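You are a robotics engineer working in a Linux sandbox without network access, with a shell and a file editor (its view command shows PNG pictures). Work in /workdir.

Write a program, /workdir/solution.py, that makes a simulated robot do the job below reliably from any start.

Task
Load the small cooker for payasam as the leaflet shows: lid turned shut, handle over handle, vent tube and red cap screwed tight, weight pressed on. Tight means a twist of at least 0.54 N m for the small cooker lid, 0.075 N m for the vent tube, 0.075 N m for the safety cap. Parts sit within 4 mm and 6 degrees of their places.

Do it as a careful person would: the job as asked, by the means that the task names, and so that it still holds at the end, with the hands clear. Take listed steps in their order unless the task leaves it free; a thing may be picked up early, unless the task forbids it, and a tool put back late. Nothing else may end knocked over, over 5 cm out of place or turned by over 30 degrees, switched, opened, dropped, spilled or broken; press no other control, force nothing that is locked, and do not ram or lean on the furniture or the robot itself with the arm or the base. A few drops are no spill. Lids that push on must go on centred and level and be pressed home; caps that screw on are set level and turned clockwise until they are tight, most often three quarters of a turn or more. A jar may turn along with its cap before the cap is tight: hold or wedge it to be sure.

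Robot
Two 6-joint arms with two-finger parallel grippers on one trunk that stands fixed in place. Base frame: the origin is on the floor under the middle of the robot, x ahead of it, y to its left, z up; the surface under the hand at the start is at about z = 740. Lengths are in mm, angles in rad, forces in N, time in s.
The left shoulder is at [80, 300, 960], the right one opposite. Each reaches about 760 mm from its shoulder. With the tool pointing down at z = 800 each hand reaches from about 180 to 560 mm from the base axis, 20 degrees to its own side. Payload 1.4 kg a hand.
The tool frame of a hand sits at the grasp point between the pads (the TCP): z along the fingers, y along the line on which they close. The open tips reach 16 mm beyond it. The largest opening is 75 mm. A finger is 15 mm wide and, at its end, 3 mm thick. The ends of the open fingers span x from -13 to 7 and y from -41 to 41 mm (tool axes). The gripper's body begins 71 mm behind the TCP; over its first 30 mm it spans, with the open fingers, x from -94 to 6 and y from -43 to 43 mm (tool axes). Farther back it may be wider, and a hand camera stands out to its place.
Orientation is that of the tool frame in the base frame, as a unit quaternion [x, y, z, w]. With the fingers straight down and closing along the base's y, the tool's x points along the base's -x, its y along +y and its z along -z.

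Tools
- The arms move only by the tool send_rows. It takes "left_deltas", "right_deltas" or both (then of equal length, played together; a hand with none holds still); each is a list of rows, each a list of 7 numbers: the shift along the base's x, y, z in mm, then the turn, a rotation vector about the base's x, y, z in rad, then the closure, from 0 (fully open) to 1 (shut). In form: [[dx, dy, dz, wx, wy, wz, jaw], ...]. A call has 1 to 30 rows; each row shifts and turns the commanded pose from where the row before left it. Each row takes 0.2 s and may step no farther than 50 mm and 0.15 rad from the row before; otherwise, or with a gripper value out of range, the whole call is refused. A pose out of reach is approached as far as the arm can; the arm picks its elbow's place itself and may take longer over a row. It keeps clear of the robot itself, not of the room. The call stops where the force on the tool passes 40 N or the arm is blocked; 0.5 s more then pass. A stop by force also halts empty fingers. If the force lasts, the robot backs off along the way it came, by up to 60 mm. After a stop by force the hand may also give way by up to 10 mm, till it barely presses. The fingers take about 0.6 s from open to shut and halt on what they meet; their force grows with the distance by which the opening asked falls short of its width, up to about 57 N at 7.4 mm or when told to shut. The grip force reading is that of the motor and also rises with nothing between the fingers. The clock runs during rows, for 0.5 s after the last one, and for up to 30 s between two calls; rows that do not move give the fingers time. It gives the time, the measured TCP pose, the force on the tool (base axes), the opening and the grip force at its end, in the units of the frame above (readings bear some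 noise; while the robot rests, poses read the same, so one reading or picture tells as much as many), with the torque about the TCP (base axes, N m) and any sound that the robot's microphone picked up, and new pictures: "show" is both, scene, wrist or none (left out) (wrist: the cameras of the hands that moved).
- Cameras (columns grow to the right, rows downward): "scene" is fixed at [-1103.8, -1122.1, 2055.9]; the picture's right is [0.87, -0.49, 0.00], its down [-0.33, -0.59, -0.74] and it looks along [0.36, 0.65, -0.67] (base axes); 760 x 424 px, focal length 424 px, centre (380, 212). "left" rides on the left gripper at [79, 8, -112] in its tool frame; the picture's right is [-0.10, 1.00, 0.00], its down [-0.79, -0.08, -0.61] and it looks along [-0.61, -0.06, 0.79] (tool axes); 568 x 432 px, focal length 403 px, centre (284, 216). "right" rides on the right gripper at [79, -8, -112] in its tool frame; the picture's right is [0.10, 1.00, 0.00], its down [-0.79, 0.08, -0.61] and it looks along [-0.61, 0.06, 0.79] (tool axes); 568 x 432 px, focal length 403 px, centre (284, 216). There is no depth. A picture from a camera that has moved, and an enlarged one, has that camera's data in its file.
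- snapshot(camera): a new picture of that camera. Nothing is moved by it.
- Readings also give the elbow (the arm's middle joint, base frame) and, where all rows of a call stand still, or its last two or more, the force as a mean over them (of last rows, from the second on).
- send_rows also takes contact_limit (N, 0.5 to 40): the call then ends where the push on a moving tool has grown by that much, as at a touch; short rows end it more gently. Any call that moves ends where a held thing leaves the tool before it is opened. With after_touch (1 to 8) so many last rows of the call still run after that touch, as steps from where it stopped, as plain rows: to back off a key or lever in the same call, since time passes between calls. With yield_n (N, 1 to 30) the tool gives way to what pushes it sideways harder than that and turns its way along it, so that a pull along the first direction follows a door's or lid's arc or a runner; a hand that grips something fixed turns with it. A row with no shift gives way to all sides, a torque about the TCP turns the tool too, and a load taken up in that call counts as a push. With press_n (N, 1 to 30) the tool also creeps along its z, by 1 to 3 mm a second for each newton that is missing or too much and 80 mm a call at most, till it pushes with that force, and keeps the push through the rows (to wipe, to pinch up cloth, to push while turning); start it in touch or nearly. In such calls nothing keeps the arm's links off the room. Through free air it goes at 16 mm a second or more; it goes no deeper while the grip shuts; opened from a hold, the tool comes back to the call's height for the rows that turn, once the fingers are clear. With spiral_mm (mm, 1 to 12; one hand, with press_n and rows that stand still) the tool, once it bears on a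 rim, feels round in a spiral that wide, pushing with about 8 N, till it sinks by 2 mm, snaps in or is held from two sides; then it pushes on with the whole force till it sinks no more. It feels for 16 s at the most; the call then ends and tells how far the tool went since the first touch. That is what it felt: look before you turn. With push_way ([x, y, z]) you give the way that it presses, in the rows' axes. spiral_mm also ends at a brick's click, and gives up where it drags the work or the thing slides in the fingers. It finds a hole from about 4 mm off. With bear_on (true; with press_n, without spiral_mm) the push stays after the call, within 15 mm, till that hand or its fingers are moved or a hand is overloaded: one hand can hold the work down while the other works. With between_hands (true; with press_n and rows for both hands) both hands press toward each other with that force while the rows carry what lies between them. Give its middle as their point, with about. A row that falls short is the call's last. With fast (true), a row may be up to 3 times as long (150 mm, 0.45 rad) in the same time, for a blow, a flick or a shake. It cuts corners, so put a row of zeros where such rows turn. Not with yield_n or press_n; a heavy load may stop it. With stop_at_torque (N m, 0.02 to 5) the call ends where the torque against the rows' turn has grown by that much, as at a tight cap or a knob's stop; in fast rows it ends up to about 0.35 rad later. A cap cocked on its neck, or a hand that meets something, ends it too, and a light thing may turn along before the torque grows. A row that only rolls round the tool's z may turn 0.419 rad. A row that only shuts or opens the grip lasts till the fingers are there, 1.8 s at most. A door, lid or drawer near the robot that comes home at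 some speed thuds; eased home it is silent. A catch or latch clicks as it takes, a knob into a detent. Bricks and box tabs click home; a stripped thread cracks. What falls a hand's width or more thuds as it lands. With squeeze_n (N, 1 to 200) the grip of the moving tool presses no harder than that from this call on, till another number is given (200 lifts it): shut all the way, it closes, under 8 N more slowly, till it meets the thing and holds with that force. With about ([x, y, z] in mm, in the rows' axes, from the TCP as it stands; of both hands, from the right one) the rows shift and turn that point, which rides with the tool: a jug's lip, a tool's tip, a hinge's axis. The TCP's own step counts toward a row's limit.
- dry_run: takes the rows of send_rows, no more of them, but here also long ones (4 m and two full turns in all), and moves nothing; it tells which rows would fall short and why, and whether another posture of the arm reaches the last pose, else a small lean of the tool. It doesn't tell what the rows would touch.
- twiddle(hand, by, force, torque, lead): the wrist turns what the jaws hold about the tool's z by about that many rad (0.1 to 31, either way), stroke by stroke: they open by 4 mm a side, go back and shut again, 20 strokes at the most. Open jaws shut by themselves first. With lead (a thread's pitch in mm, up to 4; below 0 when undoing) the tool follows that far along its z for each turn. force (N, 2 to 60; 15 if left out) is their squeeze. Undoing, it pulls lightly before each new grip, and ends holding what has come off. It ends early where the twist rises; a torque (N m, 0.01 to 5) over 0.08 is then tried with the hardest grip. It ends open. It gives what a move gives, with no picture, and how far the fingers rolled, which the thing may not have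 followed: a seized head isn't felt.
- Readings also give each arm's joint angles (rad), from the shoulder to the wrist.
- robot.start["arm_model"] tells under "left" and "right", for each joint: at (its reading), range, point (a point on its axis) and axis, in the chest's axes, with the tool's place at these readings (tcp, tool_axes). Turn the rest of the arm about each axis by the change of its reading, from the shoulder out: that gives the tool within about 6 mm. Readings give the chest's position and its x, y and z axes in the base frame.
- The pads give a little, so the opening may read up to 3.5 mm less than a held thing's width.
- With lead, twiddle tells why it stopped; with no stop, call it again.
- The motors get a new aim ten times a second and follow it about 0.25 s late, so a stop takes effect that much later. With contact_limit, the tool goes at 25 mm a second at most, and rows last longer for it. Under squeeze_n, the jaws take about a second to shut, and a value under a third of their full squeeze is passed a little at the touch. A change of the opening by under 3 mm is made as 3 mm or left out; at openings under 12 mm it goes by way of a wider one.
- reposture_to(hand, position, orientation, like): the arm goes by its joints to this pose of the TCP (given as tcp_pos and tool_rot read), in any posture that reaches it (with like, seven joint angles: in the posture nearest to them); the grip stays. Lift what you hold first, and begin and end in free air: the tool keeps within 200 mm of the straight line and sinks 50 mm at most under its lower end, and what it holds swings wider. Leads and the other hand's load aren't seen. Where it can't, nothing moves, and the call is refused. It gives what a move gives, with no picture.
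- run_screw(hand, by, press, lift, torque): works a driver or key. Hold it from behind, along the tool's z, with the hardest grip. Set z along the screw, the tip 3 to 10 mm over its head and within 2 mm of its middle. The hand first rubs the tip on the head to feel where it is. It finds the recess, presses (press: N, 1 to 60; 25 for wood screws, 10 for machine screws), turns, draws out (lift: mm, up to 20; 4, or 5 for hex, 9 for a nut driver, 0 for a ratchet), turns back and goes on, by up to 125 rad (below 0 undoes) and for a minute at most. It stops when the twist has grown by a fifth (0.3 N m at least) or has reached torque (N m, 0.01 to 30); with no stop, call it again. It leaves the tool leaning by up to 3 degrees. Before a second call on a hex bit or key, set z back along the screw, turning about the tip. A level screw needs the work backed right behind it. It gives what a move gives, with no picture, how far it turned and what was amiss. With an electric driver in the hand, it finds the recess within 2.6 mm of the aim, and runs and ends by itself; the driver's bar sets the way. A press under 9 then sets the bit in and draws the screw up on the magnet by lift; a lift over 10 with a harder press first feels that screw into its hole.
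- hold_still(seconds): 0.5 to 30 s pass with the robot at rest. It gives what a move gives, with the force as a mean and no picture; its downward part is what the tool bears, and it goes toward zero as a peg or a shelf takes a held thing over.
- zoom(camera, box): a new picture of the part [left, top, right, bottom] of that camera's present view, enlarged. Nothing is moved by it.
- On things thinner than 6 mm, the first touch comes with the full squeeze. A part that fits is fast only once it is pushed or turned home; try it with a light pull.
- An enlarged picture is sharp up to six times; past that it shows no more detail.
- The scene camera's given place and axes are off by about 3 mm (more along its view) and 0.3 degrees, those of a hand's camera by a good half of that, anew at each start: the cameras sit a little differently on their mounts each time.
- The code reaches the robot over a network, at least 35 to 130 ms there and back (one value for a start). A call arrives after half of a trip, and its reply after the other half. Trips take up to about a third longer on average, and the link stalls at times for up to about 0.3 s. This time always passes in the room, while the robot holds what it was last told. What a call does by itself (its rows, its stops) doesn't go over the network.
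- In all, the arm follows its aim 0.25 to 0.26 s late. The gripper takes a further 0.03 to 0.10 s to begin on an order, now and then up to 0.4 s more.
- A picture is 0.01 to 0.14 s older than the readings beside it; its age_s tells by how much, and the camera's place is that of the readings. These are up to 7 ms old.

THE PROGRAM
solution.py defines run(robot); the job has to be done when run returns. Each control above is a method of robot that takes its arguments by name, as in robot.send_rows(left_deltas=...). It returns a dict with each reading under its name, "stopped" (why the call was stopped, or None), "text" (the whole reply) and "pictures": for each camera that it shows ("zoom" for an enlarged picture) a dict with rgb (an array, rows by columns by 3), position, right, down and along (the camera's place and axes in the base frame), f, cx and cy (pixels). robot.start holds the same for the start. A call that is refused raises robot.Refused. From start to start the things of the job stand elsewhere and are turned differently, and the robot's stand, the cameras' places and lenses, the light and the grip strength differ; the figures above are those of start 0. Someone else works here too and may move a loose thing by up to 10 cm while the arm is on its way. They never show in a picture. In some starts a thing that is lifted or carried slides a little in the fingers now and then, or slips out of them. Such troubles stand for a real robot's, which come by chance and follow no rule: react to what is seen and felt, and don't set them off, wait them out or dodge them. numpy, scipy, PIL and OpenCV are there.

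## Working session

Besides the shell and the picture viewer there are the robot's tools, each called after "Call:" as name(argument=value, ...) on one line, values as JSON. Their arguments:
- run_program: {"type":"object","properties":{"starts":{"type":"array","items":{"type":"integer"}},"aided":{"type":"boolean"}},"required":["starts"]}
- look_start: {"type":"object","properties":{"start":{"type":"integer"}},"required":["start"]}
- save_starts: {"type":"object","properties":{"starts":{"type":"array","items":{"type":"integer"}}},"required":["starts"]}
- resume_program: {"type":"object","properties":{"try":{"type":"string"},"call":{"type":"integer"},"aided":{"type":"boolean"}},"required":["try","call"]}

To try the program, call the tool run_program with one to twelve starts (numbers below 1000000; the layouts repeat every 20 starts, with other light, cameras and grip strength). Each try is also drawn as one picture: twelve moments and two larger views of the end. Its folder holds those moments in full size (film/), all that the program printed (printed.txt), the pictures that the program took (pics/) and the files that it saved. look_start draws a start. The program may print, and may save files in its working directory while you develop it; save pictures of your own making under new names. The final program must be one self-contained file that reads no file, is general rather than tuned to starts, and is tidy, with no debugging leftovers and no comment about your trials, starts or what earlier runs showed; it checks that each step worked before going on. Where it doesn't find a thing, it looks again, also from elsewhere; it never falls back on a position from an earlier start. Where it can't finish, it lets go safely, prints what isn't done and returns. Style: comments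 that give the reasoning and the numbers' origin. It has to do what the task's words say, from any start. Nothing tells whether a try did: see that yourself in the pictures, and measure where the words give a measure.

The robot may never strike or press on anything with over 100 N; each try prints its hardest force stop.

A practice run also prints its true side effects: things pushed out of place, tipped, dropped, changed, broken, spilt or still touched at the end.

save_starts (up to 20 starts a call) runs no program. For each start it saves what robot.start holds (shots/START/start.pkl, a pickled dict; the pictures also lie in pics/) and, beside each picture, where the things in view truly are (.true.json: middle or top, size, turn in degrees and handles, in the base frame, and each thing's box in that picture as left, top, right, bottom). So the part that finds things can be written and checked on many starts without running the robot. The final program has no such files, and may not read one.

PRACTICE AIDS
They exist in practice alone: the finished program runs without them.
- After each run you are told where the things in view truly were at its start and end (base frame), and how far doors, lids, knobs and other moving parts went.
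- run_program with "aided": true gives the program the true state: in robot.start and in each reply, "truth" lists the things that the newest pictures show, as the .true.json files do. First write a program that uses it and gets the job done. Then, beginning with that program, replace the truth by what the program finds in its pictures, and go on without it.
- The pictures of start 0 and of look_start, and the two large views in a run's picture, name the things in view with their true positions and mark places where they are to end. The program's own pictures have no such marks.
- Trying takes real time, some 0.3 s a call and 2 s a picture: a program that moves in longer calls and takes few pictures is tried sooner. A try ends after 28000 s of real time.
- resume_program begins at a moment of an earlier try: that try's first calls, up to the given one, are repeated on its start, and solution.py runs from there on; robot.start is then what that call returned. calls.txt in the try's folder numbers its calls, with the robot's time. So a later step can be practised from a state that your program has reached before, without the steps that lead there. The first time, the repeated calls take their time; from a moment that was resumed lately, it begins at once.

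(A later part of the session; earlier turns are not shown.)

View /workdir/runs/086_start271/film.png

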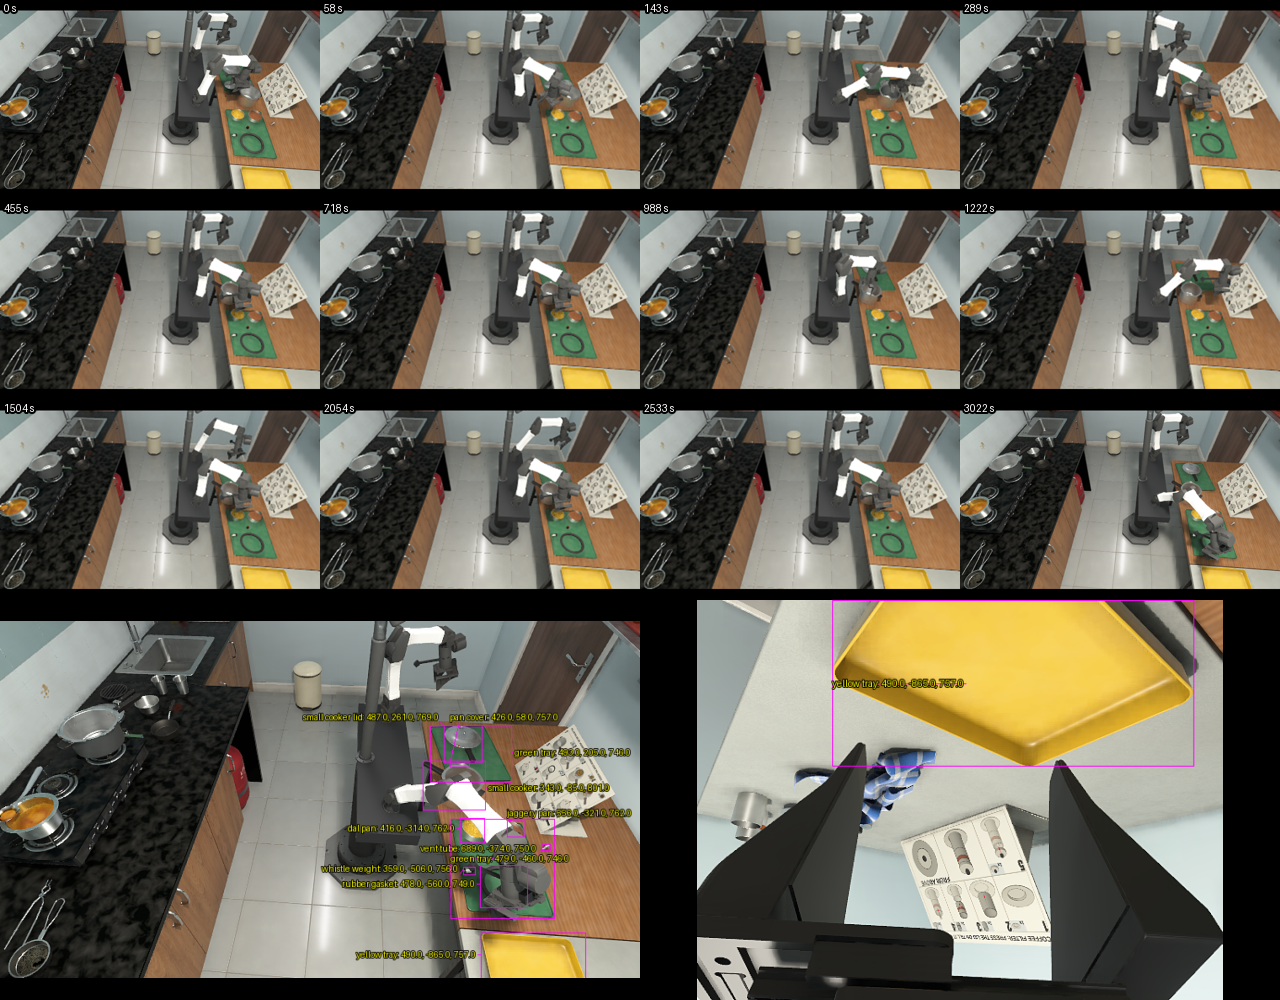

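View /workdir/runs/086_start293/film.png

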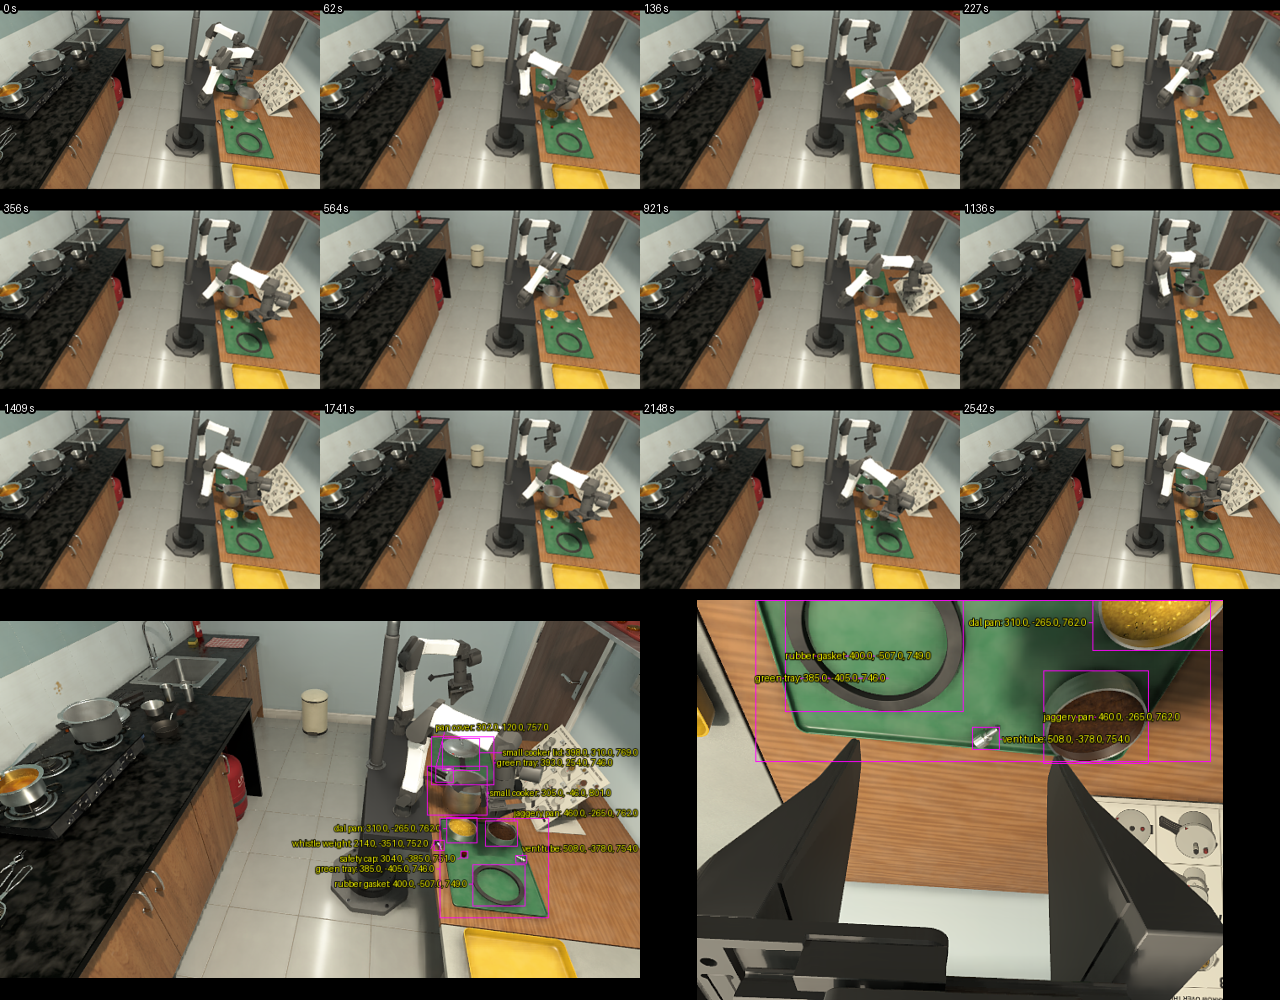

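```bash
cd /workdir && cat src/50_parts.py src/55_finding.py src/60_table.py
```

```text
# ---------------------------------------------------------------- the parts
# All sizes were measured in calibrated pictures of the parts. Handles point along a part's own x.

COOKER_BORE, COOKER_RIM, GASKET_SEAT = 75.0, 122.0, 116.0
LID_EDGE, STUD_TOP, BOSS_TOP, OUTER_STUD = 17.7, 50.0, 41.0, -52.0
ARROW = 30 * DEG  # the lid's arrow lies this far clockwise of its handle


def handle_outline(eye, root, bottom, top, rounding=3.5):
    """The outline of a handle: a waisted bar with rounded corners."""
    x = np.arange(root + 4, 180, 3.0)
    half = np.interp(x, (root, 130, 180), (15.0, 11.0, 13.0))
    sides = []
    for s in (1, -1):
        outward = unit(s * np.array([0, eye[2] - top, s * 12 - eye[1]]))
        height = top - rounding if outward[2] > 0 else bottom + rounding
        points = np.stack([x, s * (half - rounding), np.full(len(x), height)], 1) + rounding * outward
        sides.append(np.stack([points, unit(np.gradient(points, axis=0))], 1))
    return np.concatenate(sides)


def without_handle(shape):
    def body(eye):
        edges = shape(eye)
        return edges[norm(edges[:, 0, :2]) < 94]
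    return body


def lugs_shape(eye):
    """What shows of the cooker round the gasket: six lugs and the handle."""
    lugs = ring(89, COOKER_RIM, 2.5)
    return np.concatenate([lugs[np.abs(bearing(lugs[:, 0]) / DEG % 60 - 30) < 8.5], handle_outline(eye, 78, 85, 100)])


def cooker_shape(eye):
    flange = ring(86.5, COOKER_RIM, 4.0)
    between_lugs = flange[np.abs(bearing(flange[:, 0]) / DEG % 60 - 30) > 11.5]
    return np.concatenate([ring(COOKER_BORE, COOKER_RIM, 4.0), between_lugs, lugs_shape(eye)])


def lid_shape(eye):
    arrow = apply(pose(Rz(-ARROW)), [[92.4, 0, 17.7], [81, 6.9, 20.8], [81, -6.9, 20.8], [92.4, 0, 17.7]])
    return np.concatenate([ring(93.2, LID_EDGE, 4.0), handle_outline(eye, 94, 3, 17), polyline(arrow, 1.5),
                           *(ring(10.4, BOSS_TOP, 2.0, (x, 0)) for x in (0, OUTER_STUD))])


def rims(*circles):
    """The shape made of circles (radius, z, side) round the axis.

    With side 0 a circle shows all round; with 1 only where its outside faces the eye, with -1 where its inside does.
    """
    rings = [ring(radius, z, 3.0) for radius, z, _ in circles]
    edges, sides = np.concatenate(rings), np.repeat([side for *_, side in circles], [len(points) for points in rings])
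    outward = unit(edges[:, 0] * [1, 1, 0])
    return lambda eye: edges[sides * (unit(eye - edges[:, 0]) * outward).sum(1) >= 0]


# The middles of the grid's holes.
HOLES = np.concatenate([radius * heading(np.arange(count) * 2 * np.pi / count) + UP * 12
                        for radius, count in ((12, 6), (27, 12), (42, 18))])


def lathe(profile, creases):
    """The shape of a solid turned part: the outline of its profile (radius, z) and the circles at its creases."""
    radii, heights = np.array(profile, float).T
    sharp = [ring(radius, z, 1.2) for radius, z in creases]
    faces = np.diff([(0, heights[0]), *profile, (0, heights[-1])], axis=0)
    soft = [(ring(*corner, 1.2), faces[k:k + 2]) for k, corner in enumerate(profile) if corner not in creases]
    circles = np.concatenate([circle for circle, _ in soft])
    normals = np.concatenate([unit(circle[:, :1] * [1, 1, 0]) * pair[:, 1:] - UP * pair[:, :1] for circle, pair in soft])
    z = np.arange(heights[0] + 0.4, heights[-1], 0.8)
    r = np.interp(z, heights, radii)
    slope = (np.interp(z + 0.01, heights, radii) - r) / 0.01

    def shape(eye):
        # A soft corner shows only where one of its two faces is turned away.
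        edges = [*sharp, circles[(normals * (eye - circles[:, :1])).sum(2).prod(1) < 0]]
        # The outline runs where the surface's normal is square to the line of sight.
        cosine = (r + slope * (eye[2] - z)) / max(norm(eye[:2]), 1e-6)
        on = np.abs(cosine) < 0.98
        for s in (1, -1):
            out = heading(bearing(eye) + s * np.arccos(cosine[on]))
            edges.append(np.stack([out * r[on, None] + UP * z[on, None], unit(out * slope[on, None] + UP)], 1))
        edges = np.concatenate(edges)
        ray = edges[:, :1] + unit(eye - edges[:, :1]) * np.geomspace(0.6, 40, 24)[:, None]
        inside = norm(ray[..., :2]) < np.interp(ray[..., 2], heights, radii, -1, -1) - 0.15
        return edges[~inside.any(1)]
    return shape


STUD = lathe([(10.4, -2), (10.4, 0), (3.9, 0.01), (3.9, 7), (2.95, 9)], [(10.4, 0), (3.9, 0.01), (2.95, 9)])


class Part(Thing):
    """A thing of the job.

    circles are the rims (radius, z) by which a large part is told from above, and lies the tilts (degrees)
    at which a small one can rest on its side: level, or with an end on a tray's rim or sunk to the table.
    Lying steel mirrors the table along its flanks, and may then look a seventh thinner than it is:
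    slim is its shape in that case.
    """

    def __init__(self, name, solids, shape, circles=(), face=None, lies=(90,), slim=None):
        super().__init__(name, solids)
        self.shape, self.circles, self.face, self.lies, self.slim = shape, circles, face, lies, slim
        self.height, self.radius = self.corners[:, 2].max(), solids[0].outer
        self.small, self.handled = not circles, self.corners[:, 0].max() > 100

    @property
    def middle(self):
        return apply(self.T, UP * (self.height / 2 if self.small else self.circles[0][1]))

    @property
    def body(self):
        """The part without its handles."""
        return Thing(self.name, [solid for solid in self.solids if isinstance(solid, Ring)], self.T)


def make_parts():
    def pan(name, face):
        return Part(name, [Ring(52, 54.5, 5, 36), Ring(0, 54, 0, 24)], rims((53.7, 36, 0), (51.2, 36, 0), (54.2, 5, 1)),
                    [(53.7, 36), (51.2, 36)], face)

    def stud(x):
        return [Ring(0, 10, 0, BOSS_TOP, x), Ring(0, 4, 0, STUD_TOP, x)]

    def vent(k):
        return lathe([(10 * k, 0), (10 * k, 13), (7 * k, 15), (7 * k, 18), (4 * k, 18.9), (4 * k, 30.4), (2.75, 32)],
                     [(10 * k, 0), (5, 0), (10 * k, 13), (7 * k, 15), (7 * k, 18), (2.75, 32), (1.3, 32)])

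    def weight(k):
        body = [(12.45 * k, 0), (12.45 * k, 19.4), (11.1 * k, 20.95)]
        return lathe([*body, (6.3, 21), (11.35, 25.9), (11.35, 32), (10.8, 34), (8.8, 34.9)], body[::2])

    return (
        Part("cooker", [Ring(COOKER_BORE, 89, 118, COOKER_RIM), Ring(COOKER_BORE, 78, 0, COOKER_RIM), Ring(0, 78, 0, 4),
                        Box((78, 190), (-15, 15), (85, 100)), Box((-105, -78), (-25, 25), (85, 102))],
             cooker_shape, [(COOKER_BORE, COOKER_RIM), (87, COOKER_RIM)]),
        Part("grid", [Ring(57, 60, 9, 18), Ring(0, 60, 9, 12), Ring(0, 52, 0, 9)],
             rims((60, 18, 0), (57, 18, 0), (60, 9, 1), (57, 12, -1)), [(60, 18), (57, 18)], "holed"),
        pan("dal pan", "yellow"),
        pan("jaggery pan", "brown"),
        Part("pan cover", [Ring(0, 56, 0, 10), Ring(0, 30, 0, 12), Ring(0, 10, 12, 26)],
             rims((56.3, 9, 0), (9.9, 23.6, 0)), [(56.3, 9)], face="plain"),
        Part("gasket", [Ring(70, 85, 5, 10.5), Ring(70, 73, 0, 5)],
             rims((85, 10.5, -1), (85, 6, 1), (70, 10.5, 1), (70.2, 0, -1)), [(85, 10.5), (70, 10.5)]),
        Part("lid", [Ring(0, 93, 0, 18), Ring(0, 75, 0, 28), Ring(0, 45, 0, 36), *stud(0), *stud(OUTER_STUD),
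                     Box((93, 190), (-15, 15), (3, 17))], lid_shape, [(93, LID_EDGE)], "plain"),
        Part("vent tube", [Ring(0, 10, 0, 13), Ring(0, 7, 13, 18), Ring(0, 4, 18, 32)], vent(1),
             lies=(74, 90, 109), slim=vent(0.86)),
        Part("red cap", [Ring(0, 10, 0, 15)], lathe([(10, 0), (10, 12.5), (9, 15)], [(10, 0), (9, 15)]), face="red"),
        Part("weight", [Ring(0, 12.5, 0, 21), Ring(0, 11.4, 21, 35)], weight(1), lies=(76, 90, 104), slim=weight(0.86)))


# ---------------------------------------------------------------- finding things from above

CELL = 2.0
MAP = np.stack(np.meshgrid(np.arange(120, 900, CELL), np.arange(-860, 640, CELL), 0, indexing="ij"), -1)[:, :, 0]
SPIN = pose(Rz(np.arange(0, 360, 10) * DEG))
# The share of its edges that a fit needs to count as found. Shapes laid on the wrong thing stay under 0.35.
FOUND = 0.4


def borne_out(found, least=FOUND, handle=False, points=25):
    """Whether a fit is to be trusted. A pot's circles fit at any turn, so a handle in view has to fit, too."""
    far = found.hits[norm((found.points - found.place)[:, :2]) > 97]
    handle_fits = far.mean() > 0.25 if len(far) >= (10 if handle else 24) else not handle
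    return found.support > least and found.count >= points and handle_fits


def peaks(score, count, apart):
    """Places on the map of the highest local maxima, with their scores."""
    size = int(apart / CELL) | 1
    i, j = np.nonzero((score == cv2.dilate(score, np.ones((size, size)))) & (score > 0))
    return [(MAP[i[k], j[k]], score[i[k], j[k]]) for k in np.argsort(-score[i, j])[:count]]


def circle_score(views, radii, z):
    """For each place on the map, how well level circles round it at the height z lie on edges."""
    along, seen = np.zeros(MAP.shape[:2] + (2,), np.float32), np.zeros(MAP.shape[:2], np.float32)
    for view in views:
        uv = view.project(MAP + UP * z)
        free = cv2.erode(sample(view.free, uv), np.ones((3, 3))) * (norm(MAP + UP * z - view.eye) < 650)
        root = np.sqrt(sample(blurred(view.rgb, 1.0), uv) + 4)
        gx, gy = cv2.Scharr(root, -1, 0, 1) / 32, cv2.Scharr(root, -1, 1, 0) / 32
        xx, yy, xy = (gx * gx).sum(2), (gy * gy).sum(2), (gx * gy).sum(2)
        along += np.dstack([xx - yy, 2 * xy]) * (free / (xx + yy + 0.6))[..., None]
        seen += free
    span = np.arange(-100, 101, CELL)
    x, y = np.meshgrid(span, span, indexing="ij")
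    band = sum(np.exp(-((np.hypot(x, y) - radius) / 2) ** 2) for radius in radii)
    band, twice = band / band.sum(), 2 * np.arctan2(y, x)
    total = cv2.filter2D(along[..., 0], -1, band * np.cos(twice)) + cv2.filter2D(along[..., 1], -1, band * np.sin(twice))
    return total / (cv2.filter2D(seen, -1, band) + 0.3)


def face_of(view, centre):
    """What a round thing's face looks like: "yellow", "brown", "holed", "plain" or None."""
    points = centre + np.concatenate([ring(radius, 0, 2.0)[:, 0] for radius in range(20, 47, 3)])
    uv = view.project(points[view.sees(points)])
    if len(uv) < 100:
        return None
    red, green, blue = np.median(sample(view.rgb, uv), 0) + 1
    if blue < 0.65 * red:  # green lies 0.7 of the way from blue to red in dal, 0.35 in jaggery
        return "yellow" if green - blue > 0.53 * (red - blue) else "brown"
    if green > 1.25 * red:
        return None
    # The grid's holes make the brightness vary by 0.3 or more; plain steel stays under 0.15.
    grey, scale = view.rgb.sum(2), view.pixels_per_mm(centre)
    detail = sample(blurred(grey, 1.2 * scale), uv) / (sample(blurred(grey, 4 * scale), uv) + 10)
    return "holed" if np.ptp(np.percentile(detail, (10, 90))) > 0.2 else "plain"


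def looks_like(part, view, top):
    """Whether the face under the middle of a rim is the part's. The grid is told by its holes when it is fitted."""
    return part.face in (None, "holed") or face_of(view, top - UP * 6) == part.face


def is_red(view, found):
    """Whether the inside of a fitted shape is as red as only the cap is: wood reaches -0.2, the cap in deep shade -0.35."""
    return found.count > 0 and np.median(sample(view.greenness(), view.project((found.points + found.points.mean(0)) / 2))) < -0.27


def best_of(edges, poses, views, blur_mm, measure=View.agreement):
    """The one of the poses at which the edges lie best on those in the views, and its score."""
    points, tangents = apply(poses, edges[:, 0]), edges[:, 1] @ poses[:, :3, :3].swapaxes(1, 2)
    score = sum(measure(view, points, tangents, blur_mm).mean(1) for view in views)
    return poses[score.argmax()], score.max()


def fit_holes(view, guess, shifts, turns, about, hidden):
    """Fits the grid by its holes, as fit would by edges. They show as dark spots, while its rims are faint."""
    grey, scale = view.rgb.sum(2), view.pixels_per_mm(guess[:3, 3])
    dark = view.free * (1 - blurred(grey, 1.7 * scale) / (blurred(grey, 4 * scale) + 10))
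    spotted = (dark == cv2.dilate(dark, np.ones((int(6 * scale) | 1,) * 2))) & (dark > 0.06)
    nearness = np.exp(-(cv2.distanceTransform((~spotted).astype(np.uint8), cv2.DIST_L2, 3).clip(0, 500) / (2.5 * scale)) ** 2)
    spots = cKDTree(np.vstack([np.argwhere(spotted)[:, ::-1], [-1e4, -1e4]]))
    spread = np.array([*shifts, turns[0] * DEG, turns[1] * DEG, 25 * DEG])

    def placed(x):
        """The pose for six numbers, each in units of its spread."""
        x = x * spread
        R = Rx(x[..., 3]) @ Ry(x[..., 4])
        return pose(R, about + x[..., :3] - R @ about) @ guess @ pose(Rz(x[..., 5]))

    def misses(x):
        uv = view.project(apply(placed(x), HOLES))
        return (spots.data[spots.query(uv)[1]] - uv).clip(-5 * scale, 5 * scale) / max(1.0, 0.7 * scale)

    trials, fits = np.random.default_rng(0).standard_normal((30000, 6)), []
    score = sample(nearness, view.project(apply(placed(trials), HOLES))).sum(1)
    for x in trials[np.argsort(-score)[:6]]:
        for tolerance in (2.0, 0.7):
            x = least_squares(lambda x: np.append(misses(x), 0.4 * x[:5]), x, loss="cauchy", f_scale=tolerance, max_nfev=15).x
        points = apply(placed(x), HOLES)
        seen = view.sees(points) & ~(hidden(view, points) if hidden else np.zeros(len(points), bool))
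        # A hole counts as much as two points of an edge. How the round grid is turned is of no use to the caller.
        fits.append(Fit(placed(x * [1, 1, 1, 1, 1, 0]), points[seen].repeat(2, 0), (norm(misses(x)[seen]) < 1.3).repeat(2)))
    return max(fits, key=lambda found: found.count)


def fit_part(part, view, guess, shifts, turns, about, hidden=None, shape=None):
    """Fits a part, or another shape that it has in this view."""
    if part.face == "holed":
        return fit_holes(view, guess, shifts, turns, about, hidden)
    shapes = [shape or part.shape] + ([part.slim] if part.slim and guess[2, 2] < 0.5 else [])
    return max((fit(shape, [view], guess, shifts, turns, about, hidden, 0.25 if part.small else 0.5) for shape in shapes),
               key=lambda found: found.support)


def fit_turned(shape, view, guess, shifts, turns, about, hidden=None):
    """Fits a shape with a handle. Its circles fit at any turn, so the turn is then sought on its own."""
    found = fit(shape, [view], guess, shifts, turns, about, hidden)
    T, _ = best_of(shape(apply(inv(found.T), view.eye)), found.T @ pose(Rz(np.arange(-45, 46) * DEG)), [view], 1.0)
    if norm(gap(T, found.T)[1]) < 1.5 * DEG:
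        return found
    return max(found, fit(shape, [view], T, (1.5, 1.5, 2), np.minimum(turns, 1), about, hidden), key=lambda found: found.support)


def find_large(part, views, bottom, askew, hidden):
    """A rough fit of a round part whose underside is at about the height bottom, or None."""
< truncated lines 284-383 >
...per)[:, 1]
    return top, Thing("leaflet", [Box((0, 60), (across.min(), across.max()), (0, 330))], T @ pose(Ry(36 * DEG)))


def specks(red, views, known, top, leaflet):
    """Places within reach where a small red or else steel part may be, the likeliest first."""
    share = colour_map(views, TRAY_FLOOR + 8, known)[3 if red else 2]
    share *= (inside(top, MAP) > 10) & (np.minimum(*(norm((MAP - point)[..., :2]) for point in SHOULDER.values())) < 760)
    if leaflet:
        share *= distance([Box((-10, 400), (leaflet.solids[0].low[1] - 10, leaflet.solids[0].high[1] + 10), (-9, 9))],
                          pose(Rz(leaflet.yaw), leaflet.place), MAP + UP * TABLE) > 0
    return [place + UP * (TRAY_FLOOR + 8) for place, score in peaks(blurred(share, 3), 8, 40) if score > 0.08]


# ---------------------------------------------------------------- what is on the table

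# Tool places (mm), headings and tilts (degrees) from which a hand sees its half of the table.
# They use every wrist joint over a wide range, which the calibration needs.
OUTLOOKS = {
    "left": [(300, 300, 1000, 0, 0), (240, 460, 1040, -90, 30), (280, 380, 1000, -45, -15), (400, 160, 1000, -75, -15),
             (260, 170, 1000, 80, 20), (240, 220, 1000, 30, -15), (480, 340, 1000, 30, -15), (240, 420, 1000, -30, -15)],
    "right": [(300, -330, 1000, 0, 0), (260, -300, 1000, 75, 10), (240, -420, 1000, 30, -15), (360, -540, 1000, -75, -15),
              (280, -340, 1000, -60, -15), (240, -200, 1000, -90, 30), (240, -220, 1000, -30, -15), (480, -260, 1000, -15, -15)]}
# The rims are given 2 mm more than they measure, for what the trays' places may be off.
TRAY_SOLIDS = [Box((-150, 150), (-210, 210), (0, 4)),
               *(Box((x - 5, x + 5), (-210, 210), (0, 12)) for x in (-147, 147)),
               *(Box((-150, 150), (y - 5, y + 5), (0, 12)) for y in (-207, 207))]


class Table:
    """What the robot knows of the things before it, and how it looks at them and moves among them."""

    def __init__(self, rig):
        self.rig = rig
        self.parts = make_parts()
        self.cooker, self.cover, self.gasket, self.lid = self.parts[0], *self.parts[4:7]
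        self.loaded = []       # the parts that are in or on the cooker
        self.carried = None    # the part that is in a hand
        self.trays, self.furniture, self.top, self.leaflet = [], [], None, None
        self.latest, self.shunned = [], []  # the camera's place at the last look, and at looks that were in vain

    def things(self, *without):
        return [thing for thing in (*self.furniture, self.leaflet, *self.parts)
                if thing is not None and thing.T is not None and thing not in without]

    def off_trays(self, places):
        """Signed distance of places from the nearer tray."""
        return np.min([outside_tray(places, tray) for tray in self.trays], 0)

    def floor(self, places):
        return np.where(self.off_trays(places) < 0, TRAY_FLOOR, TABLE)

    def put(self, part, T):
        """Notes a part's pose. The cooker takes along what is loaded, and so does the lid once it is on."""
        group = [self.cooker, *self.loaded]
        if part.T is not None and part in group and part in (self.cooker, self.lid):
            change = T @ inv(part.T)
            for member in group:
                member.T = change @ member.T
        part.T = T

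    def unload(self, part):
        self.loaded = [other for other in self.loaded if other is not part]

    # ------------------------------------------------------------ moving

    def go(self, hand, goal, without=(), load=None, upright=None):
        path = []
        for leg in route(hand, goal, self.things(*without), load, upright):
            path += [*leg, leg[-1]]  # a row at rest keeps the lagging arm from cutting the corner
        why = hand.follow(path)
        if why:
            raise Trouble(f"the {hand.side} hand was stopped on its way ({why})")

    def park(self, *hands):
        for hand in hands:
            if norm(gap(hand.tool, PARKED[hand.side])[0]) > 30:
                self.go(hand, PARKED[hand.side])

    def viewpoint(self, hand, target, reach, slant):
        """The tool pose that shows target from reach away and at about slant to the vertical, and how good it is."""
        outward = bearing(target - SHOULDER[hand.side])
        azimuth, tilt = grid_of(outward + np.arange(-105, 106, 15) * DEG, np.arange(-45, 31, 7.5) * DEG)
        R = Rz(azimuth) @ Ry(tilt) @ DOWN
        sight = hand.mount[:3, :3] @ unit([0, -0.23, 1])  # the middle of what the gripper leaves free
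        T = pose(R, target - R @ (hand.mount[:3, 3] + reach * sight))
        good = (merit(hand, T[:, None], self.things(), 15, 30, opening=FULL_OPENING)
                - 1.2 * np.abs(angle_between(R @ sight, -UP) - slant) - 0.1 * np.abs(hand.joints_for(T)[:, 5]))
        good -= sum(0.6 * np.exp(-(norm(target - R @ sight * reach - eye) / 50) ** 2) for eye in self.shunned)
        return T[good.argmax()], good.max()

    def look_at(self, target, reach, slant=0.0):
        """A view of target by the hand that gets the best one, or None if it is out of sight for both."""
        options = [(*self.viewpoint(hand, target, reach + more, slant), hand) for more in (0, 50) for hand in self.rig.hands]
        T, good, hand = max(options[:len(options) // 2], key=lambda option: option[1])
        if good == -np.inf:
            T, good, hand = max(options, key=lambda option: option[1])
        if good == -np.inf:
            return None
        self.park(self.rig.other(hand))
        hand.open_to(FULL_OPENING)
        self.go(hand, T)
        self.latest = [apply(T, hand.mount[:3, 3])]
        return hand.look()

    def shun(self):
        """Has later looks taken from elsewhere than the last one, where the light may be kinder."""
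        self.shunned, self.latest = self.shunned + self.latest, []

    # ------------------------------------------------------------ looking

    def overview(self):
        """Views from all outlooks. They lie above everything within reach."""
        self.park(*self.rig.hands)
        views = []
        for hand in self.rig.hands:
            hand.open_to(FULL_OPENING)
            for *place, azimuth, tilt in OUTLOOKS[hand.side]:
                hand.follow(by_joints(hand, hand.tool, pose(Rz(azimuth * DEG) @ Ry(tilt * DEG) @ DOWN, place)))
                views.append(hand.look())
            hand.follow(by_joints(hand, hand.tool, PARKED[hand.side]))
        return views

    def survey(self):
        """Calibrates both arms and finds what is on the table."""
        views = self.overview()
        trays = []
        for hand in self.rig.hands:
            own = [view for view in views if view.hand is hand]
            hand.mount = camera_mount(hand.side)
            calibrate_mount(hand, own[:4])
            for view in own:
                view.update()
            trays.append(rough_tray(own, hand.side))
        self.trays, miss = calibrate(self.rig, views, trays)
        if miss > 2.0:
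            raise Trouble("the trays' outlines don't fit the pictures")
        self.furniture = [Thing("tray", TRAY_SOLIDS, pose(Rz(yaw), (x, y, TABLE))) for x, y, yaw in self.trays]
        for part in self.parts:
            if not part.small:
                self.spot_large(part, views)
        self.top, self.leaflet = table_and_leaflet(views, [part for part in self.parts if part.T is not None], self.trays)
        self.spot_small(views)
        for part in self.parts:
            if part.T is None:
                self.locate(part)

    def spot_large(self, part, views, dropped=False):
        """Seeks a large part all over the views. Tells whether it was found.

        One that has been dropped may lean on another part, or on the cooker's rim.
        """
        on_cooker = part is self.lid and part in self.loaded
        hidden = hidden_by([] if on_cooker or part is self.cooker or self.cooker.T is None else [self.cooker.body])
        bottom = part.place[2] if on_cooker else TABLE if part is self.cooker else TRAY_FLOOR
        found = find_large(part, views, bottom, False, hidden)
        if found:
            height = part.place[2] if on_cooker else self.floor(found.place)
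            self.put(part, pose(Rz(bearing(found.T[:3, 0])), [*found.place[:2], height]))
        elif dropped and part is not self.cooker and not on_cooker:
            fits = (find_large(part, views, TRAY_FLOOR + height, True, hidden) for height in (12, 32, COOKER_RIM))
            found = next(filter(None, fits), None)
            part.T = found.T if found else part.T
        return found is not None

    def spot_small(self, views):
        """Takes a close look at each speck in the views until no small part is missing."""
        for red in (False, True):
            for place in specks(red, views, [part for part in self.parts if part.T is not None], self.top, self.leaflet):
                missing = [part for part in self.parts if part.small and part.T is None and (part.face == "red") == red]
                if missing and all(norm((part.middle - place)[:2]) > 25 for part in self.parts if part.T is not None):
                    self.identify(missing, place)

    def look_round(self):
        """Finds the cooker and all loose parts anew, since any of them may have been moved."""
        views = self.overview()
        self.spot_large(self.outermost(self.cooker), views)
        for part in self.parts[1:]:
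            if part.small and part not in self.loaded:
                part.T = None
            elif part not in self.loaded:
                self.spot_large(part, views)
        self.spot_small(views)

    def identify(self, candidates, place):
        """Looks closely at a place and notes which of the small parts is there, if any."""
        view = self.look_at(place, 190)
        if view is None:
            return False
        view = view.hand.zoom(place, 42)
        fits = {part: find_small(part, view, place, self.floor(place)) for part in candidates}
        part = max(fits, key=lambda part: fits[part].support if fits[part] else 0)
        if fits[part]:
            part.T = resting(part, fits[part].T, view.eye, self.floor(fits[part].place))
        else:
            self.shun()
        return fits[part] is not None

    def outermost(self, part):
        """Once the lid is on, the cooker is told by it."""
        return self.lid if part is self.cooker and self.lid in self.loaded else part

    def screens(self, part):
        """The things that may hide some of a large part. The pot may hide its own handle."""
        pot = self.cooker.body if part is self.cooker else self.cooker
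        on_rim = [thing for thing in (self.gasket, self.lid) if thing in self.loaded]
        tall = self.parts[7:] if part is self.lid else [pot, *on_rim]
        return [thing for thing in (*tall, self.carried) if thing not in (part, None) and thing.T is not None]

    def covered_shape(self, eye):
        """What shows of the cooker and in it when the gasket hides its rim."""
        seats = {part: apply(inv(self.cooker.T), part.place) for part in (self.cover, self.gasket) if part in self.loaded}
        return np.concatenate([lugs_shape(eye), *(part.shape(eye - seat) + [seat, np.zeros(3)] for part, seat in seats.items())])

    def fit_large(self, part, view, shifts, tilt, aslant):
        """The best fit of a large part that may lean by tilt. In a view that is aslant a handle is too vague to go by."""
        hidden, fits = hidden_by(self.screens(part)), []
        for shape in [part.shape, self.covered_shape] if part is self.cooker and self.cover in self.loaded else [part.shape]:
            if part.handled and not aslant:
                fits.append(fit_turned(shape, view, part.T, shifts, (tilt, tilt, 3), part.middle, hidden))
            else:
                fits.append(fit_part(part, view, part.T, shifts, (tilt, tilt, 0), part.middle, hidden, without_handle(shape)))
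        # A shape that is mostly hidden may fit by chance, so of those that fit well the one with more edges in view counts.
        return max(fits, key=lambda found: (borne_out(found, 0.5, points=40), found.support * found.count))

    def measure(self, part, view, spread=6.0, aslant=False):
        """Corrects the pose of a part that rests near where it is thought to be. Tells whether it is there."""
        part = self.outermost(part)
        if part.small:
            lying = part.T[2, 2] < 0.9
            view = view.hand.zoom(part.middle, 22 + 1.5 * spread)
            found = fit_part(part, view, part.T, (spread, spread, 2), (2 * lying, 2 * lying, 6 * lying), part.middle)
        else:
            found = self.fit_large(part, view, (spread, spread, 3), 0, aslant)
            if part is not self.cooker and part not in self.loaded:
                # What has been dropped may rest askew on a tray's rim.
                askew = self.fit_large(part, view, (spread, spread, 5), 5, aslant)
                if borne_out(askew) and (askew.support > found.support + 0.15 or part.T[2, 2] < np.cos(2 * DEG)):
                    part.T = askew.T
                    return True
        if not borne_out(found, 0.22 if part.small else FOUND):  # the hand's shadow dims a small part's edges
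            return False
        # The part's height is known from what it rests on, so what the fit finds amiss there is the arm's own error.
        error = apply(found.T @ inv(part.T), part.middle)[2] - part.middle[2]
        if found.support > 0.6:
            view.hand.correct_height(0.7 * error)
            view.update()
        self.put(part, raised(found.T, -error))
        return True

    def look_over(self, part):
        """A view that takes in a whole large part, handle and all."""
        return self.look_at(apply(part.T, [35 * part.handled, 0, part.circles[0][1]]), 150 + 1.5 * part.radius)

    def locate(self, part):
        """Finds a part anew: first round the place where it was, then anywhere on the table. Gives a view of a large one."""
        if part.small:
            last, part.T = None if part.T is None else part.middle, None
            if last is not None and not self.identify([part], last):
                self.spot_small(list(filter(None, [self.look_at(last, 280)])))
            if part.T is None:
                self.spot_small(self.overview())
            if part.T is not None:
                return None
        else:
            part = self.outermost(part)
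            for near in (True, True, False, False):
                view = part.T is not None and self.look_over(part)
                if view and self.measure(part, view):
                    return view
                self.shun()
                close_by = near and view and self.spot_large(part, [view], True)
                if not (close_by or self.spot_large(part, self.overview(), True)):
                    break
        raise Trouble(f"the {part.name} is nowhere to be seen")
```

```bash
cd /workdir && cat src/30_vision.py
```

```text
# ---------------------------------------------------------------- pictures

# A finger's outline as the hand camera sees it, in the tool frame with y counted from the pad:
# up the front edge on the outside, and up the back edge on the inside.
FINGER_FRONT = np.array([[7, 3.1, 10], [7, 4.2, 3.7], [7, 6, -4.9], [7, 8.4, -16], [7, 13, -25], [7, 16, -34],
                         [7, 19, -40], [7, 21.5, -48], [7, 23, -53], [7, 23, -71]], float)
FINGER_BACK = np.array([[3, 0, 16.4], [-7, 0, 14], [-12.7, 0, 8.6], [-19, 0, 0], [-25, 0, -13], [-33, 0, -26],
                        [-45, 0, -42], [-60, 0, -60]], float)
RACK_ROW = 332  # the gripper's body fills the picture below this row


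def sample(image, uv):
    """Bilinear lookup at points (..., 2); zero outside the image."""
    flat = np.asarray(uv, np.float32).reshape(-1, 2)
    padded = np.zeros(((len(flat) // 1024 + 1) * 1024, 2), np.float32)
    padded[:len(flat)] = flat
    out = cv2.remap(image, padded.reshape(-1, 1024, 2), None, cv2.INTER_LINEAR)
    return out.reshape((-1,) + image.shape[2:])[:len(flat)].reshape(np.shape(uv)[:-1] + image.shape[2:])


def blurred(image, sigma):
    return cv2.GaussianBlur(image, (0, 0), sigma)


class View:
    """A hand camera's picture with the joint angles at which it was taken.

    The maps made from it take many times its memory, so only the latest ones are kept.
    """

    def __init__(self, hand, picture):
        self.hand, self.joints, self.opening = hand, hand.joints, hand.width
        self.pixels, self.whole = picture["rgb"], hand.whole
        self.f, self.centre = picture["f"], np.array([picture["cx"], picture["cy"]]) - 0.5
        self.update()

    @property
    def rgb(self):
        return self.pixels.astype(np.float32)

    def update(self):
        """Takes over the hand's newest calibration."""
        self.tool = self.hand.tool_at(self.joints)
        self.camera = self.tool @ self.hand.mount
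        self.eye = self.camera[:3, 3]
        self.free = self._not_gripper()

    def _not_gripper(self):
        free = np.ones(self.pixels.shape[:2], np.uint8)
        scale = self.f / self.whole["f"]
        free[max(0, int(self.centre[1] + (RACK_ROW - self.whole["cy"]) * scale)):] = 0
        for s in (1, -1):
            outline = np.vstack([FINGER_FRONT[::-1], FINGER_BACK, [[7, 0, -71]]]) + [0, self.opening / 2, 0]
            polygon = np.round(self.project(apply(self.tool, outline * [1, s, 1]))).astype(np.int32)
            cv2.fillPoly(free, [polygon], 0)
            cv2.polylines(free, [polygon], True, 0, int(10 * scale))
        free[[0, 1, -2, -1]], free[:, [0, 1, -2, -1]] = 0, 0
        return free.astype(np.float32)

    def project(self, points):
        local = (points - self.eye) @ self.camera[:3, :3]
        return self.f * local[..., :2] / np.maximum(local[..., 2:], 1.0) + self.centre

    def local_rays(self, uv):
        return np.concatenate([(uv - self.centre) / self.f, np.ones(np.shape(uv)[:-1] + (1,))], -1)

    def pixels_per_mm(self, point):
        return self.f / max((point - self.eye) @ self.camera[:3, 2], 1.0)

    def sees(self, points):
        return sample(self.free, self.project(points)) > 0.99

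    def greenness(self, sigma=0.8):
        """(G - R) / (G + R): about 0.2 on the trays, -0.16 on the wood and 0 on steel and rubber."""
        c = blurred(self.rgb, sigma)
        return (c[..., 1] - c[..., 0]) / (c[..., 1] + c[..., 0] + 8)

    @lru_cache(1)
    def slopes(self):
        """How each colour changes along the rows and along the columns. The square root evens out edges in light and shade."""
        root = np.sqrt(blurred(self.rgb, 0.7) + 4)
        return cv2.Scharr(root, -1, 1, 0) / 32, cv2.Scharr(root, -1, 0, 1) / 32

    @lru_cache(10)
    def edge_map(self, sigma):
        """Edge strength (0 to 1) times the cosine and sine of twice the edge's angle, blurred if sigma is over half a pixel."""
        if sigma > 0.5:
            return blurred(self.edge_map(0.5), sigma)
        gx, gy = self.slopes()
        xx, yy, xy = (gx * gx).sum(2), (gy * gy).sum(2), (gx * gy).sum(2)
        return np.dstack([xx - yy, 2 * xy]) * (self.free / (xx + yy + 0.6))[..., None]

    @lru_cache(2)
    def edges_by_way(self, size):
        """For each of twelve directions, the strength of the best edge that runs about that way in a disc of size pixels."""
        edges, disc = self.edge_map(0.5), cv2.getStructuringElement(cv2.MORPH_ELLIPSE, (size, size))
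        strength = norm(edges)
        ways = heading(np.arange(12) * np.pi / 6)[:, :2]
        return np.array([cv2.dilate(strength * (edges @ way > 0.85 * strength), disc) for way in ways])

    def agreement(self, points, tangents, blur_mm):
        """How well the picture's edges lie along the given ones, point by point."""
        uv = self.project(points)
        t = unit(self.project(points + tangents) - uv)
        sigma = max(blur_mm * self.pixels_per_mm(points.reshape(-1, 3).mean(0)), 0.5)
        found = sample(self.edge_map(2.0 ** round(np.log2(sigma))), uv)
        return found[..., 0] * (t[..., 1] ** 2 - t[..., 0] ** 2) - found[..., 1] * 2 * t[..., 0] * t[..., 1]

    def closeness(self, points, tangents, reach_mm):
        """Point by point the strength of the best edge within reach that runs about the given way.

        Unlike agreement, this makes no more of a bundle of streaks than of one outline.
        """
        size = 2 * int(reach_mm * self.pixels_per_mm(points.reshape(-1, 3).mean(0))) + 1
        uv = self.project(points)
        twice = 2 * bearing(self.project(points + tangents) - uv) + np.pi
        u, v = np.moveaxis(np.clip(np.round(uv), 0, np.array(self.free.shape[::-1]) - 1).astype(int), -1, 0)
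        return self.edges_by_way(size)[np.round(twice / (np.pi / 6)).astype(int) % 12, v, u]

    def nearest_edges(self, points, tangents, window):
        """For each point the edge found across it within window pixels: its place, normal and whether there is one."""
        uv = self.project(points)
        t = unit(self.project(points + tangents) - uv)
        normal = np.stack([t[:, 1], -t[:, 0]], 1)
        steps = np.arange(-window - 0.5, window + 0.75, 0.5)
        across = uv[:, None] + normal[:, None] * steps[:, None]
        gx, gy = (sample(slope, across) for slope in self.slopes())
        g = cv2.GaussianBlur(norm(gx * normal[:, None, :1] + gy * normal[:, None, 1:]), (3, 1), 0)
        peak = (g[:, 1:-1] > g[:, 2:]) & (g[:, 1:-1] >= g[:, :-2]) & (g[:, 1:-1] > 0.3)
        merit = peak * np.sqrt(g[:, 1:-1]) * np.exp(-(steps[1:-1] / window) ** 2)
        k, rows = merit.argmax(1) + 1, np.arange(len(uv))
        a, b, c = g[rows, k - 1], g[rows, k], g[rows, k + 1]
        offset = steps[k] + 0.25 * (a - c) / np.minimum(a - 2 * b + c, -1e-6)
        return uv + normal * offset[:, None], normal, merit.max(1) > 0


# ---------------------------------------------------------------- fitting shapes to edges
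# A shape is a function of the eye's place in the thing's own frame. It gives the points and
# tangents of the edges seen from there, as an array (n, 2, 3).

def ring(radius, z=0.0, spacing=5.0, centre=(0, 0)):
    a = np.linspace(0, 2 * np.pi, max(24, int(2 * np.pi * radius / spacing)), endpoint=False)
    return np.stack([radius * heading(a) + [*centre, z], heading(a + np.pi / 2)], 1)


def segment(a, b, spacing=4.0):
    a, b = np.array(a, float), np.array(b, float)
    n = max(2, int(norm(b - a) / spacing))
    return np.stack([a + (b - a) * ((np.arange(n) + 0.5) / n)[:, None], np.tile(unit(b - a), (n, 1))], 1)


def polyline(points, spacing=4.0):
    return np.concatenate([segment(a, b, spacing) for a, b in zip(points[:-1], points[1:])])


def seen_edges(shape, view, T, hidden):
    edges = shape(apply(inv(T), view.eye))
    points, tangents = apply(T, edges[:, 0]), edges[:, 1] @ T[:3, :3].T
    keep = view.sees(points)
    if hidden is not None:
        keep &= ~hidden(view, points)
    return points[keep], tangents[keep]


class Fit:
    """A fitted pose, with the points of the shape that are in view and which of them lie on edges."""

    def __init__(self, T, points, hits):
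        self.T, self.place, self.points, self.hits = T, T[:3, 3], points, hits
        self.count = int(hits.sum())
        self.support = self.count / (len(hits) + 3)


class Search:
    """Seeks the pose near a guess at which a shape's edges lie on those in the views.

    shifts (mm) and turns (degrees, about the point about) tell how far off the guess may be along
    the base's axes. grain is the size of the finest detail in mm. A pose is given as six numbers x.
    """

    def __init__(self, shape, views, guess, shifts, turns=(0, 0, 0), about=None, hidden=None, grain=0.5):
        self.shape, self.views, self.guess, self.hidden, self.grain = shape, views, guess, hidden, grain
        self.about = guess[:3, 3] if about is None else about
        self.spread = np.maximum(np.concatenate([shifts, np.array(turns) * DEG]), 1e-6)
        self.random = np.random.default_rng(0)

    def placed(self, x):
        return shifted(turned(self.guess, x[3:], self.about), x[:3])

    def edges(self, x):
        seen = [(view, *seen_edges(self.shape, view, self.placed(x), self.hidden)) for view in self.views]
        return [entry for entry in seen if len(entry[1])]

    def ranked(self, x, scatter, count, smear):
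        """Random poses round x, best first, and the blur at which they were told apart."""
        trials = x + self.random.standard_normal((count, 6)) @ scatter.T
        turn = (Rotation.from_rotvec(trials[:, 3:]).as_matrix() @ rot(x[3:]).T).transpose(0, 2, 1)
        score, blur, edges = -0.002 * ((trials / self.spread) ** 2).sum(1), self.grain, self.edges(x)
        total = sum(len(points) for _, points, _ in edges)
        stride = total // 180 + 1
        for view, points, tangents in edges:
            moved = (points[::stride] - self.about - x[:3]) @ turn + self.about + trials[:, None, :3]
            blur = max(self.grain, smear * np.sqrt(((moved - points[::stride]) ** 2).sum(2).mean()))
            score += view.agreement(moved, tangents[::stride] @ turn, blur).sum(1) * stride / total * (blur / self.grain) ** 0.5
        return trials[np.argsort(-score)], blur

    def narrow(self, x, scatter, rounds):
        """A random search that draws closer round its best finds round by round."""
        for _ in range(rounds):
            best, blur = self.ranked(x, scatter, 400, 0.25)
            x = best[:8].mean(0)
            scatter = np.linalg.cholesky(np.cov(best[:25].T) * 1.2 + np.diag((0.02 * self.spread) ** 2))
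            if blur <= self.grain:
                break
        return x

    def polish(self, x):
        """Least squares on the nearest edges."""
        for window in (2.0, 1.5, 1.2, 1.2):
            normal_matrix, gradient = np.diag(self.spread ** -2.0), -x / self.spread ** 2
            tried, misses = np.zeros((0, 3)), np.zeros(0)
            for view, points, tangents in self.edges(x):
                pixel = max(1.0, 0.4 * self.grain * view.pixels_per_mm(points.mean(0)))
                edge, normal, found = view.nearest_edges(points, tangents, window * pixel)
                uv = view.project(points)
                miss = np.where(found, ((edge - uv) * normal).sum(1) / pixel, 9.0)
                moves = [*np.eye(3), *(np.cross(axis, points - self.about - x[:3]) for axis in np.eye(3))]
                J = np.stack([((view.project(points + 1e-3 * m) - uv) * normal).sum(1) for m in moves], 1) * 1e3 / pixel
                # Neighbouring points err together, so each counts as if it were good to a whole pixel.
                weight = found / (1 + (miss / 0.5) ** 2) ** 2
                normal_matrix += J.T @ (J * weight[:, None])
                gradient += J.T @ (miss * weight)
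                tried, misses = np.vstack([tried, points]), np.append(misses, miss)
            x = x + np.linalg.solve(normal_matrix, gradient)
        return Fit(self.placed(x), tried, np.abs(misses) < 0.6)

    def best(self):
        """A rim has edges side by side, and the first find may lie on the wrong one: so try round it, too."""
        first = self.narrow(np.zeros(6), np.diag(self.spread), 9)
        reach = np.minimum(self.spread, np.repeat([5 * self.grain, 2 * DEG], 3))
        trials, starts = self.ranked(first, np.diag(reach), 1500, 0.0)[0][:40], [first]
        for trial in trials:
            if len(starts) < 4 and min(norm((trial - start)[:2]) for start in starts) > 2 * self.grain:
                starts.append(self.narrow(trial, np.diag(0.3 * reach), 2))
        return max(map(self.polish, starts), key=lambda found: found.support)


def fit(*arguments, **options):
    return Search(*arguments, **options).best()
```

```bash
cd /workdir && sed -n 126,232p src/55_finding.py
```

```text
def find_large(part, views, bottom, askew, hidden):
    """A rough fit of a round part whose underside is at about the height bottom, or None."""
    z = bottom + part.circles[0][1]
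    for place, score in peaks(circle_score(views, [radius for radius, _ in part.circles], z), 8, 40):
        T = pose(p=place + UP * bottom)
        if part.handled:
            T, _ = best_of(part.shape(UP * 300), T @ pose(Rz(np.arange(0, 360, 1.5) * DEG)), views, 2.0)
        outline = apply(T, part.shape(UP * 300)[:, 0])
        view = max(views, key=lambda v: (v.sees(outline) & ~hidden(v, outline)).mean() - norm(v.eye - T[:3, 3]) / 1000)
        if score > 0.08 - 0.04 * askew and looks_like(part, view, place + UP * z):
            found = fit_part(part, view, T, *(((6, 6, 10), (9, 9, 3)) if askew else ((3, 3, 4), (0.3, 0.3, 1.5))), place + UP * z)
            if borne_out(found, 0.5 if askew else 0.3, part.handled and found.support < 0.55):
                return found
    return None


def find_small(part, view, near, floor):
    """The fit of a small part that stands or lies within some 20 mm of the place near, or None.

    On other things the steel parts' shapes reach a support of 0.46. The cap shows few edges, but nothing else is red.
    """
    shifts = np.stack(grid_of(np.arange(-21, 22, 1.5), np.arange(-21, 22, 1.5), 0), 1)
    centre = pose(p=near * [1, 1, 0] + UP * (floor + part.radius))
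    lying = [T @ pose(Ry(tilt * DEG)) @ at(z=-0.35 * part.height) for T in centre @ SPIN for tilt in part.lies]
    guesses = [best_of(part.shape(apply(inv(T), view.eye))[::2], shifted(T, shifts), [view], 1.0, View.closeness)
               for T in [raised(centre, -part.radius), *lying]]
    guesses = guesses[:1] + sorted(guesses[1:], key=lambda guess: -guess[1])[:3 + len(part.lies)]
    found = max((fit_part(part, view, T, (1.5, 1.5, 3), (3, 3, 5), apply(T, UP * part.height / 2)) for T, _ in guesses),
                key=lambda found: found.support)
    if not borne_out(found, 0.25 if part.face == "red" else 0.5):
        return None
    return found if is_red(view, found) == (part.face == "red") else None


def resting(part, T, eye, floor):
    """A small part's fitted pose, moved along the line of sight till it rests on the floor; its y axis lies level."""
    middle, axis = apply(T, UP * part.height / 2), T[:3, 2] if T[2, 2] < 0.9 else UP
    R = Rz(bearing(axis)) @ Ry(angle_between(axis, UP))
    height = floor - ((part.corners - UP * part.height / 2) @ R.T)[:, 2].min()
    return pose(R, middle + (middle - eye) * (height - middle[2]) / (middle - eye)[2]) @ at(z=-part.height / 2)


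def colour_map(views, z, known):
    """For each place on the map the shares of the views that show it coloured, grey, glinting and red.

    What the known things cover in a view is left out. Places that no view shows have no shares.
    """
    votes, seen = np.zeros(MAP.shape[:2] + (4,), np.float32), np.zeros(MAP.shape[:2] + (1,), np.float32)
    for view in views:
        free = view.free.copy()
        for thing in known:
            for solid in thing.solids:
                corners = apply(thing.T, solid.corners())
                if ((corners - view.eye) @ view.camera[:3, 2]).min() > 20:
                    hull = cv2.convexHull(np.round(view.project(corners)).astype(np.int32))
                    cv2.fillPoly(free, [hull], 0)
                    cv2.polylines(free, [hull], True, 0, 7)
        # Where a tray borders on wood the colours blend to grey; such thin lines don't count.
        green = view.greenness()
        grey = cv2.morphologyEx((np.abs(green) < 0.08).astype(np.uint8), cv2.MORPH_OPEN, np.ones((3, 3))) > 0
        # Glare on the table is grey, too, but smooth; a small steel part has light next to dark.
        light, size = blurred(view.rgb.sum(2), 0.7), int(8 * view.f / (view.eye[2] - z)) | 1
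        glinting = grey & (cv2.erode(light, np.ones((size, size))) < 0.65 * cv2.dilate(light, np.ones((size, size))))
        uv, rays = view.project(MAP + UP * z), MAP + UP * z - view.eye
        weight = (sample(free, uv) * (rays[..., 2] / norm(rays)) ** 4)[..., None]  # steep views count most
        votes += weight * sample(np.dstack([~grey, grey, glinting, green < -0.4]).astype(np.float32), uv)
        seen += weight
    return np.moveaxis(votes / (seen + 0.01), -1, 0)


def largest(mask):
    """The places on the map that make up the largest patch of a mask."""
    _, labels, stats, _ = cv2.connectedComponentsWithStats(mask.astype(np.uint8))
    return MAP[labels == 1 + stats[1:, cv2.CC_STAT_AREA].argmax()] if len(stats) > 1 else np.zeros((0, 3))


def hull_of(places):
    return cv2.convexHull(places[:, :2].astype(np.float32))[:, 0].astype(float)


def inside(hull, points):
    """How far points lie inside a convex outline that runs counterclockwise."""
    along = unit(np.roll(hull, -1, 0) - hull)
    away = points[..., None, :2] - hull
    return (along[:, 0] * away[..., 1] - along[:, 1] * away[..., 0]).min(-1)


def table_and_leaflet(views, known, trays):
    """The table top's outline, and the leaflet as an obstacle (None where none is seen)."""
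    coloured, grey, _, _ = colour_map(views, TABLE, known)
    # Furniture beside the table may be coloured, too: no more than 40 mm beyond the trays' ends is trusted.
    wood = (coloured > 0.6) & (np.abs(MAP[..., 1] - trays[:, 1].mean()) < np.ptp(trays[:, 1]) / 2 + TRAY_HALF[1] + 40)
    top = hull_of(largest(cv2.morphologyEx(wood.astype(np.uint8), cv2.MORPH_OPEN, np.ones((5, 5)))))
    paper = largest(cv2.morphologyEx(((grey > 0.6) & (inside(top, MAP) > 10)).astype(np.uint8), cv2.MORPH_OPEN, np.ones((9, 9))))
    if len(paper) * CELL ** 2 < 5000:
        return top, None
    # Its foot is the longest side that faces the robot; it leans back from there by 36 degrees.
    hull = cv2.approxPolyDP(hull_of(paper).astype(np.float32), 4, True)[:, 0].astype(float)
    sides = np.roll(hull, -1, 0) - hull
    k = sides[:, 1].argmin()
    T = pose(Rz(bearing(sides[k]) + np.pi / 2), [*hull[k], TABLE])
    across = apply(inv(T), paper)[:, 1]
    return top, Thing("leaflet", [Box((0, 60), (across.min(), across.max()), (0, 330))], T @ pose(Ry(36 * DEG)))
```

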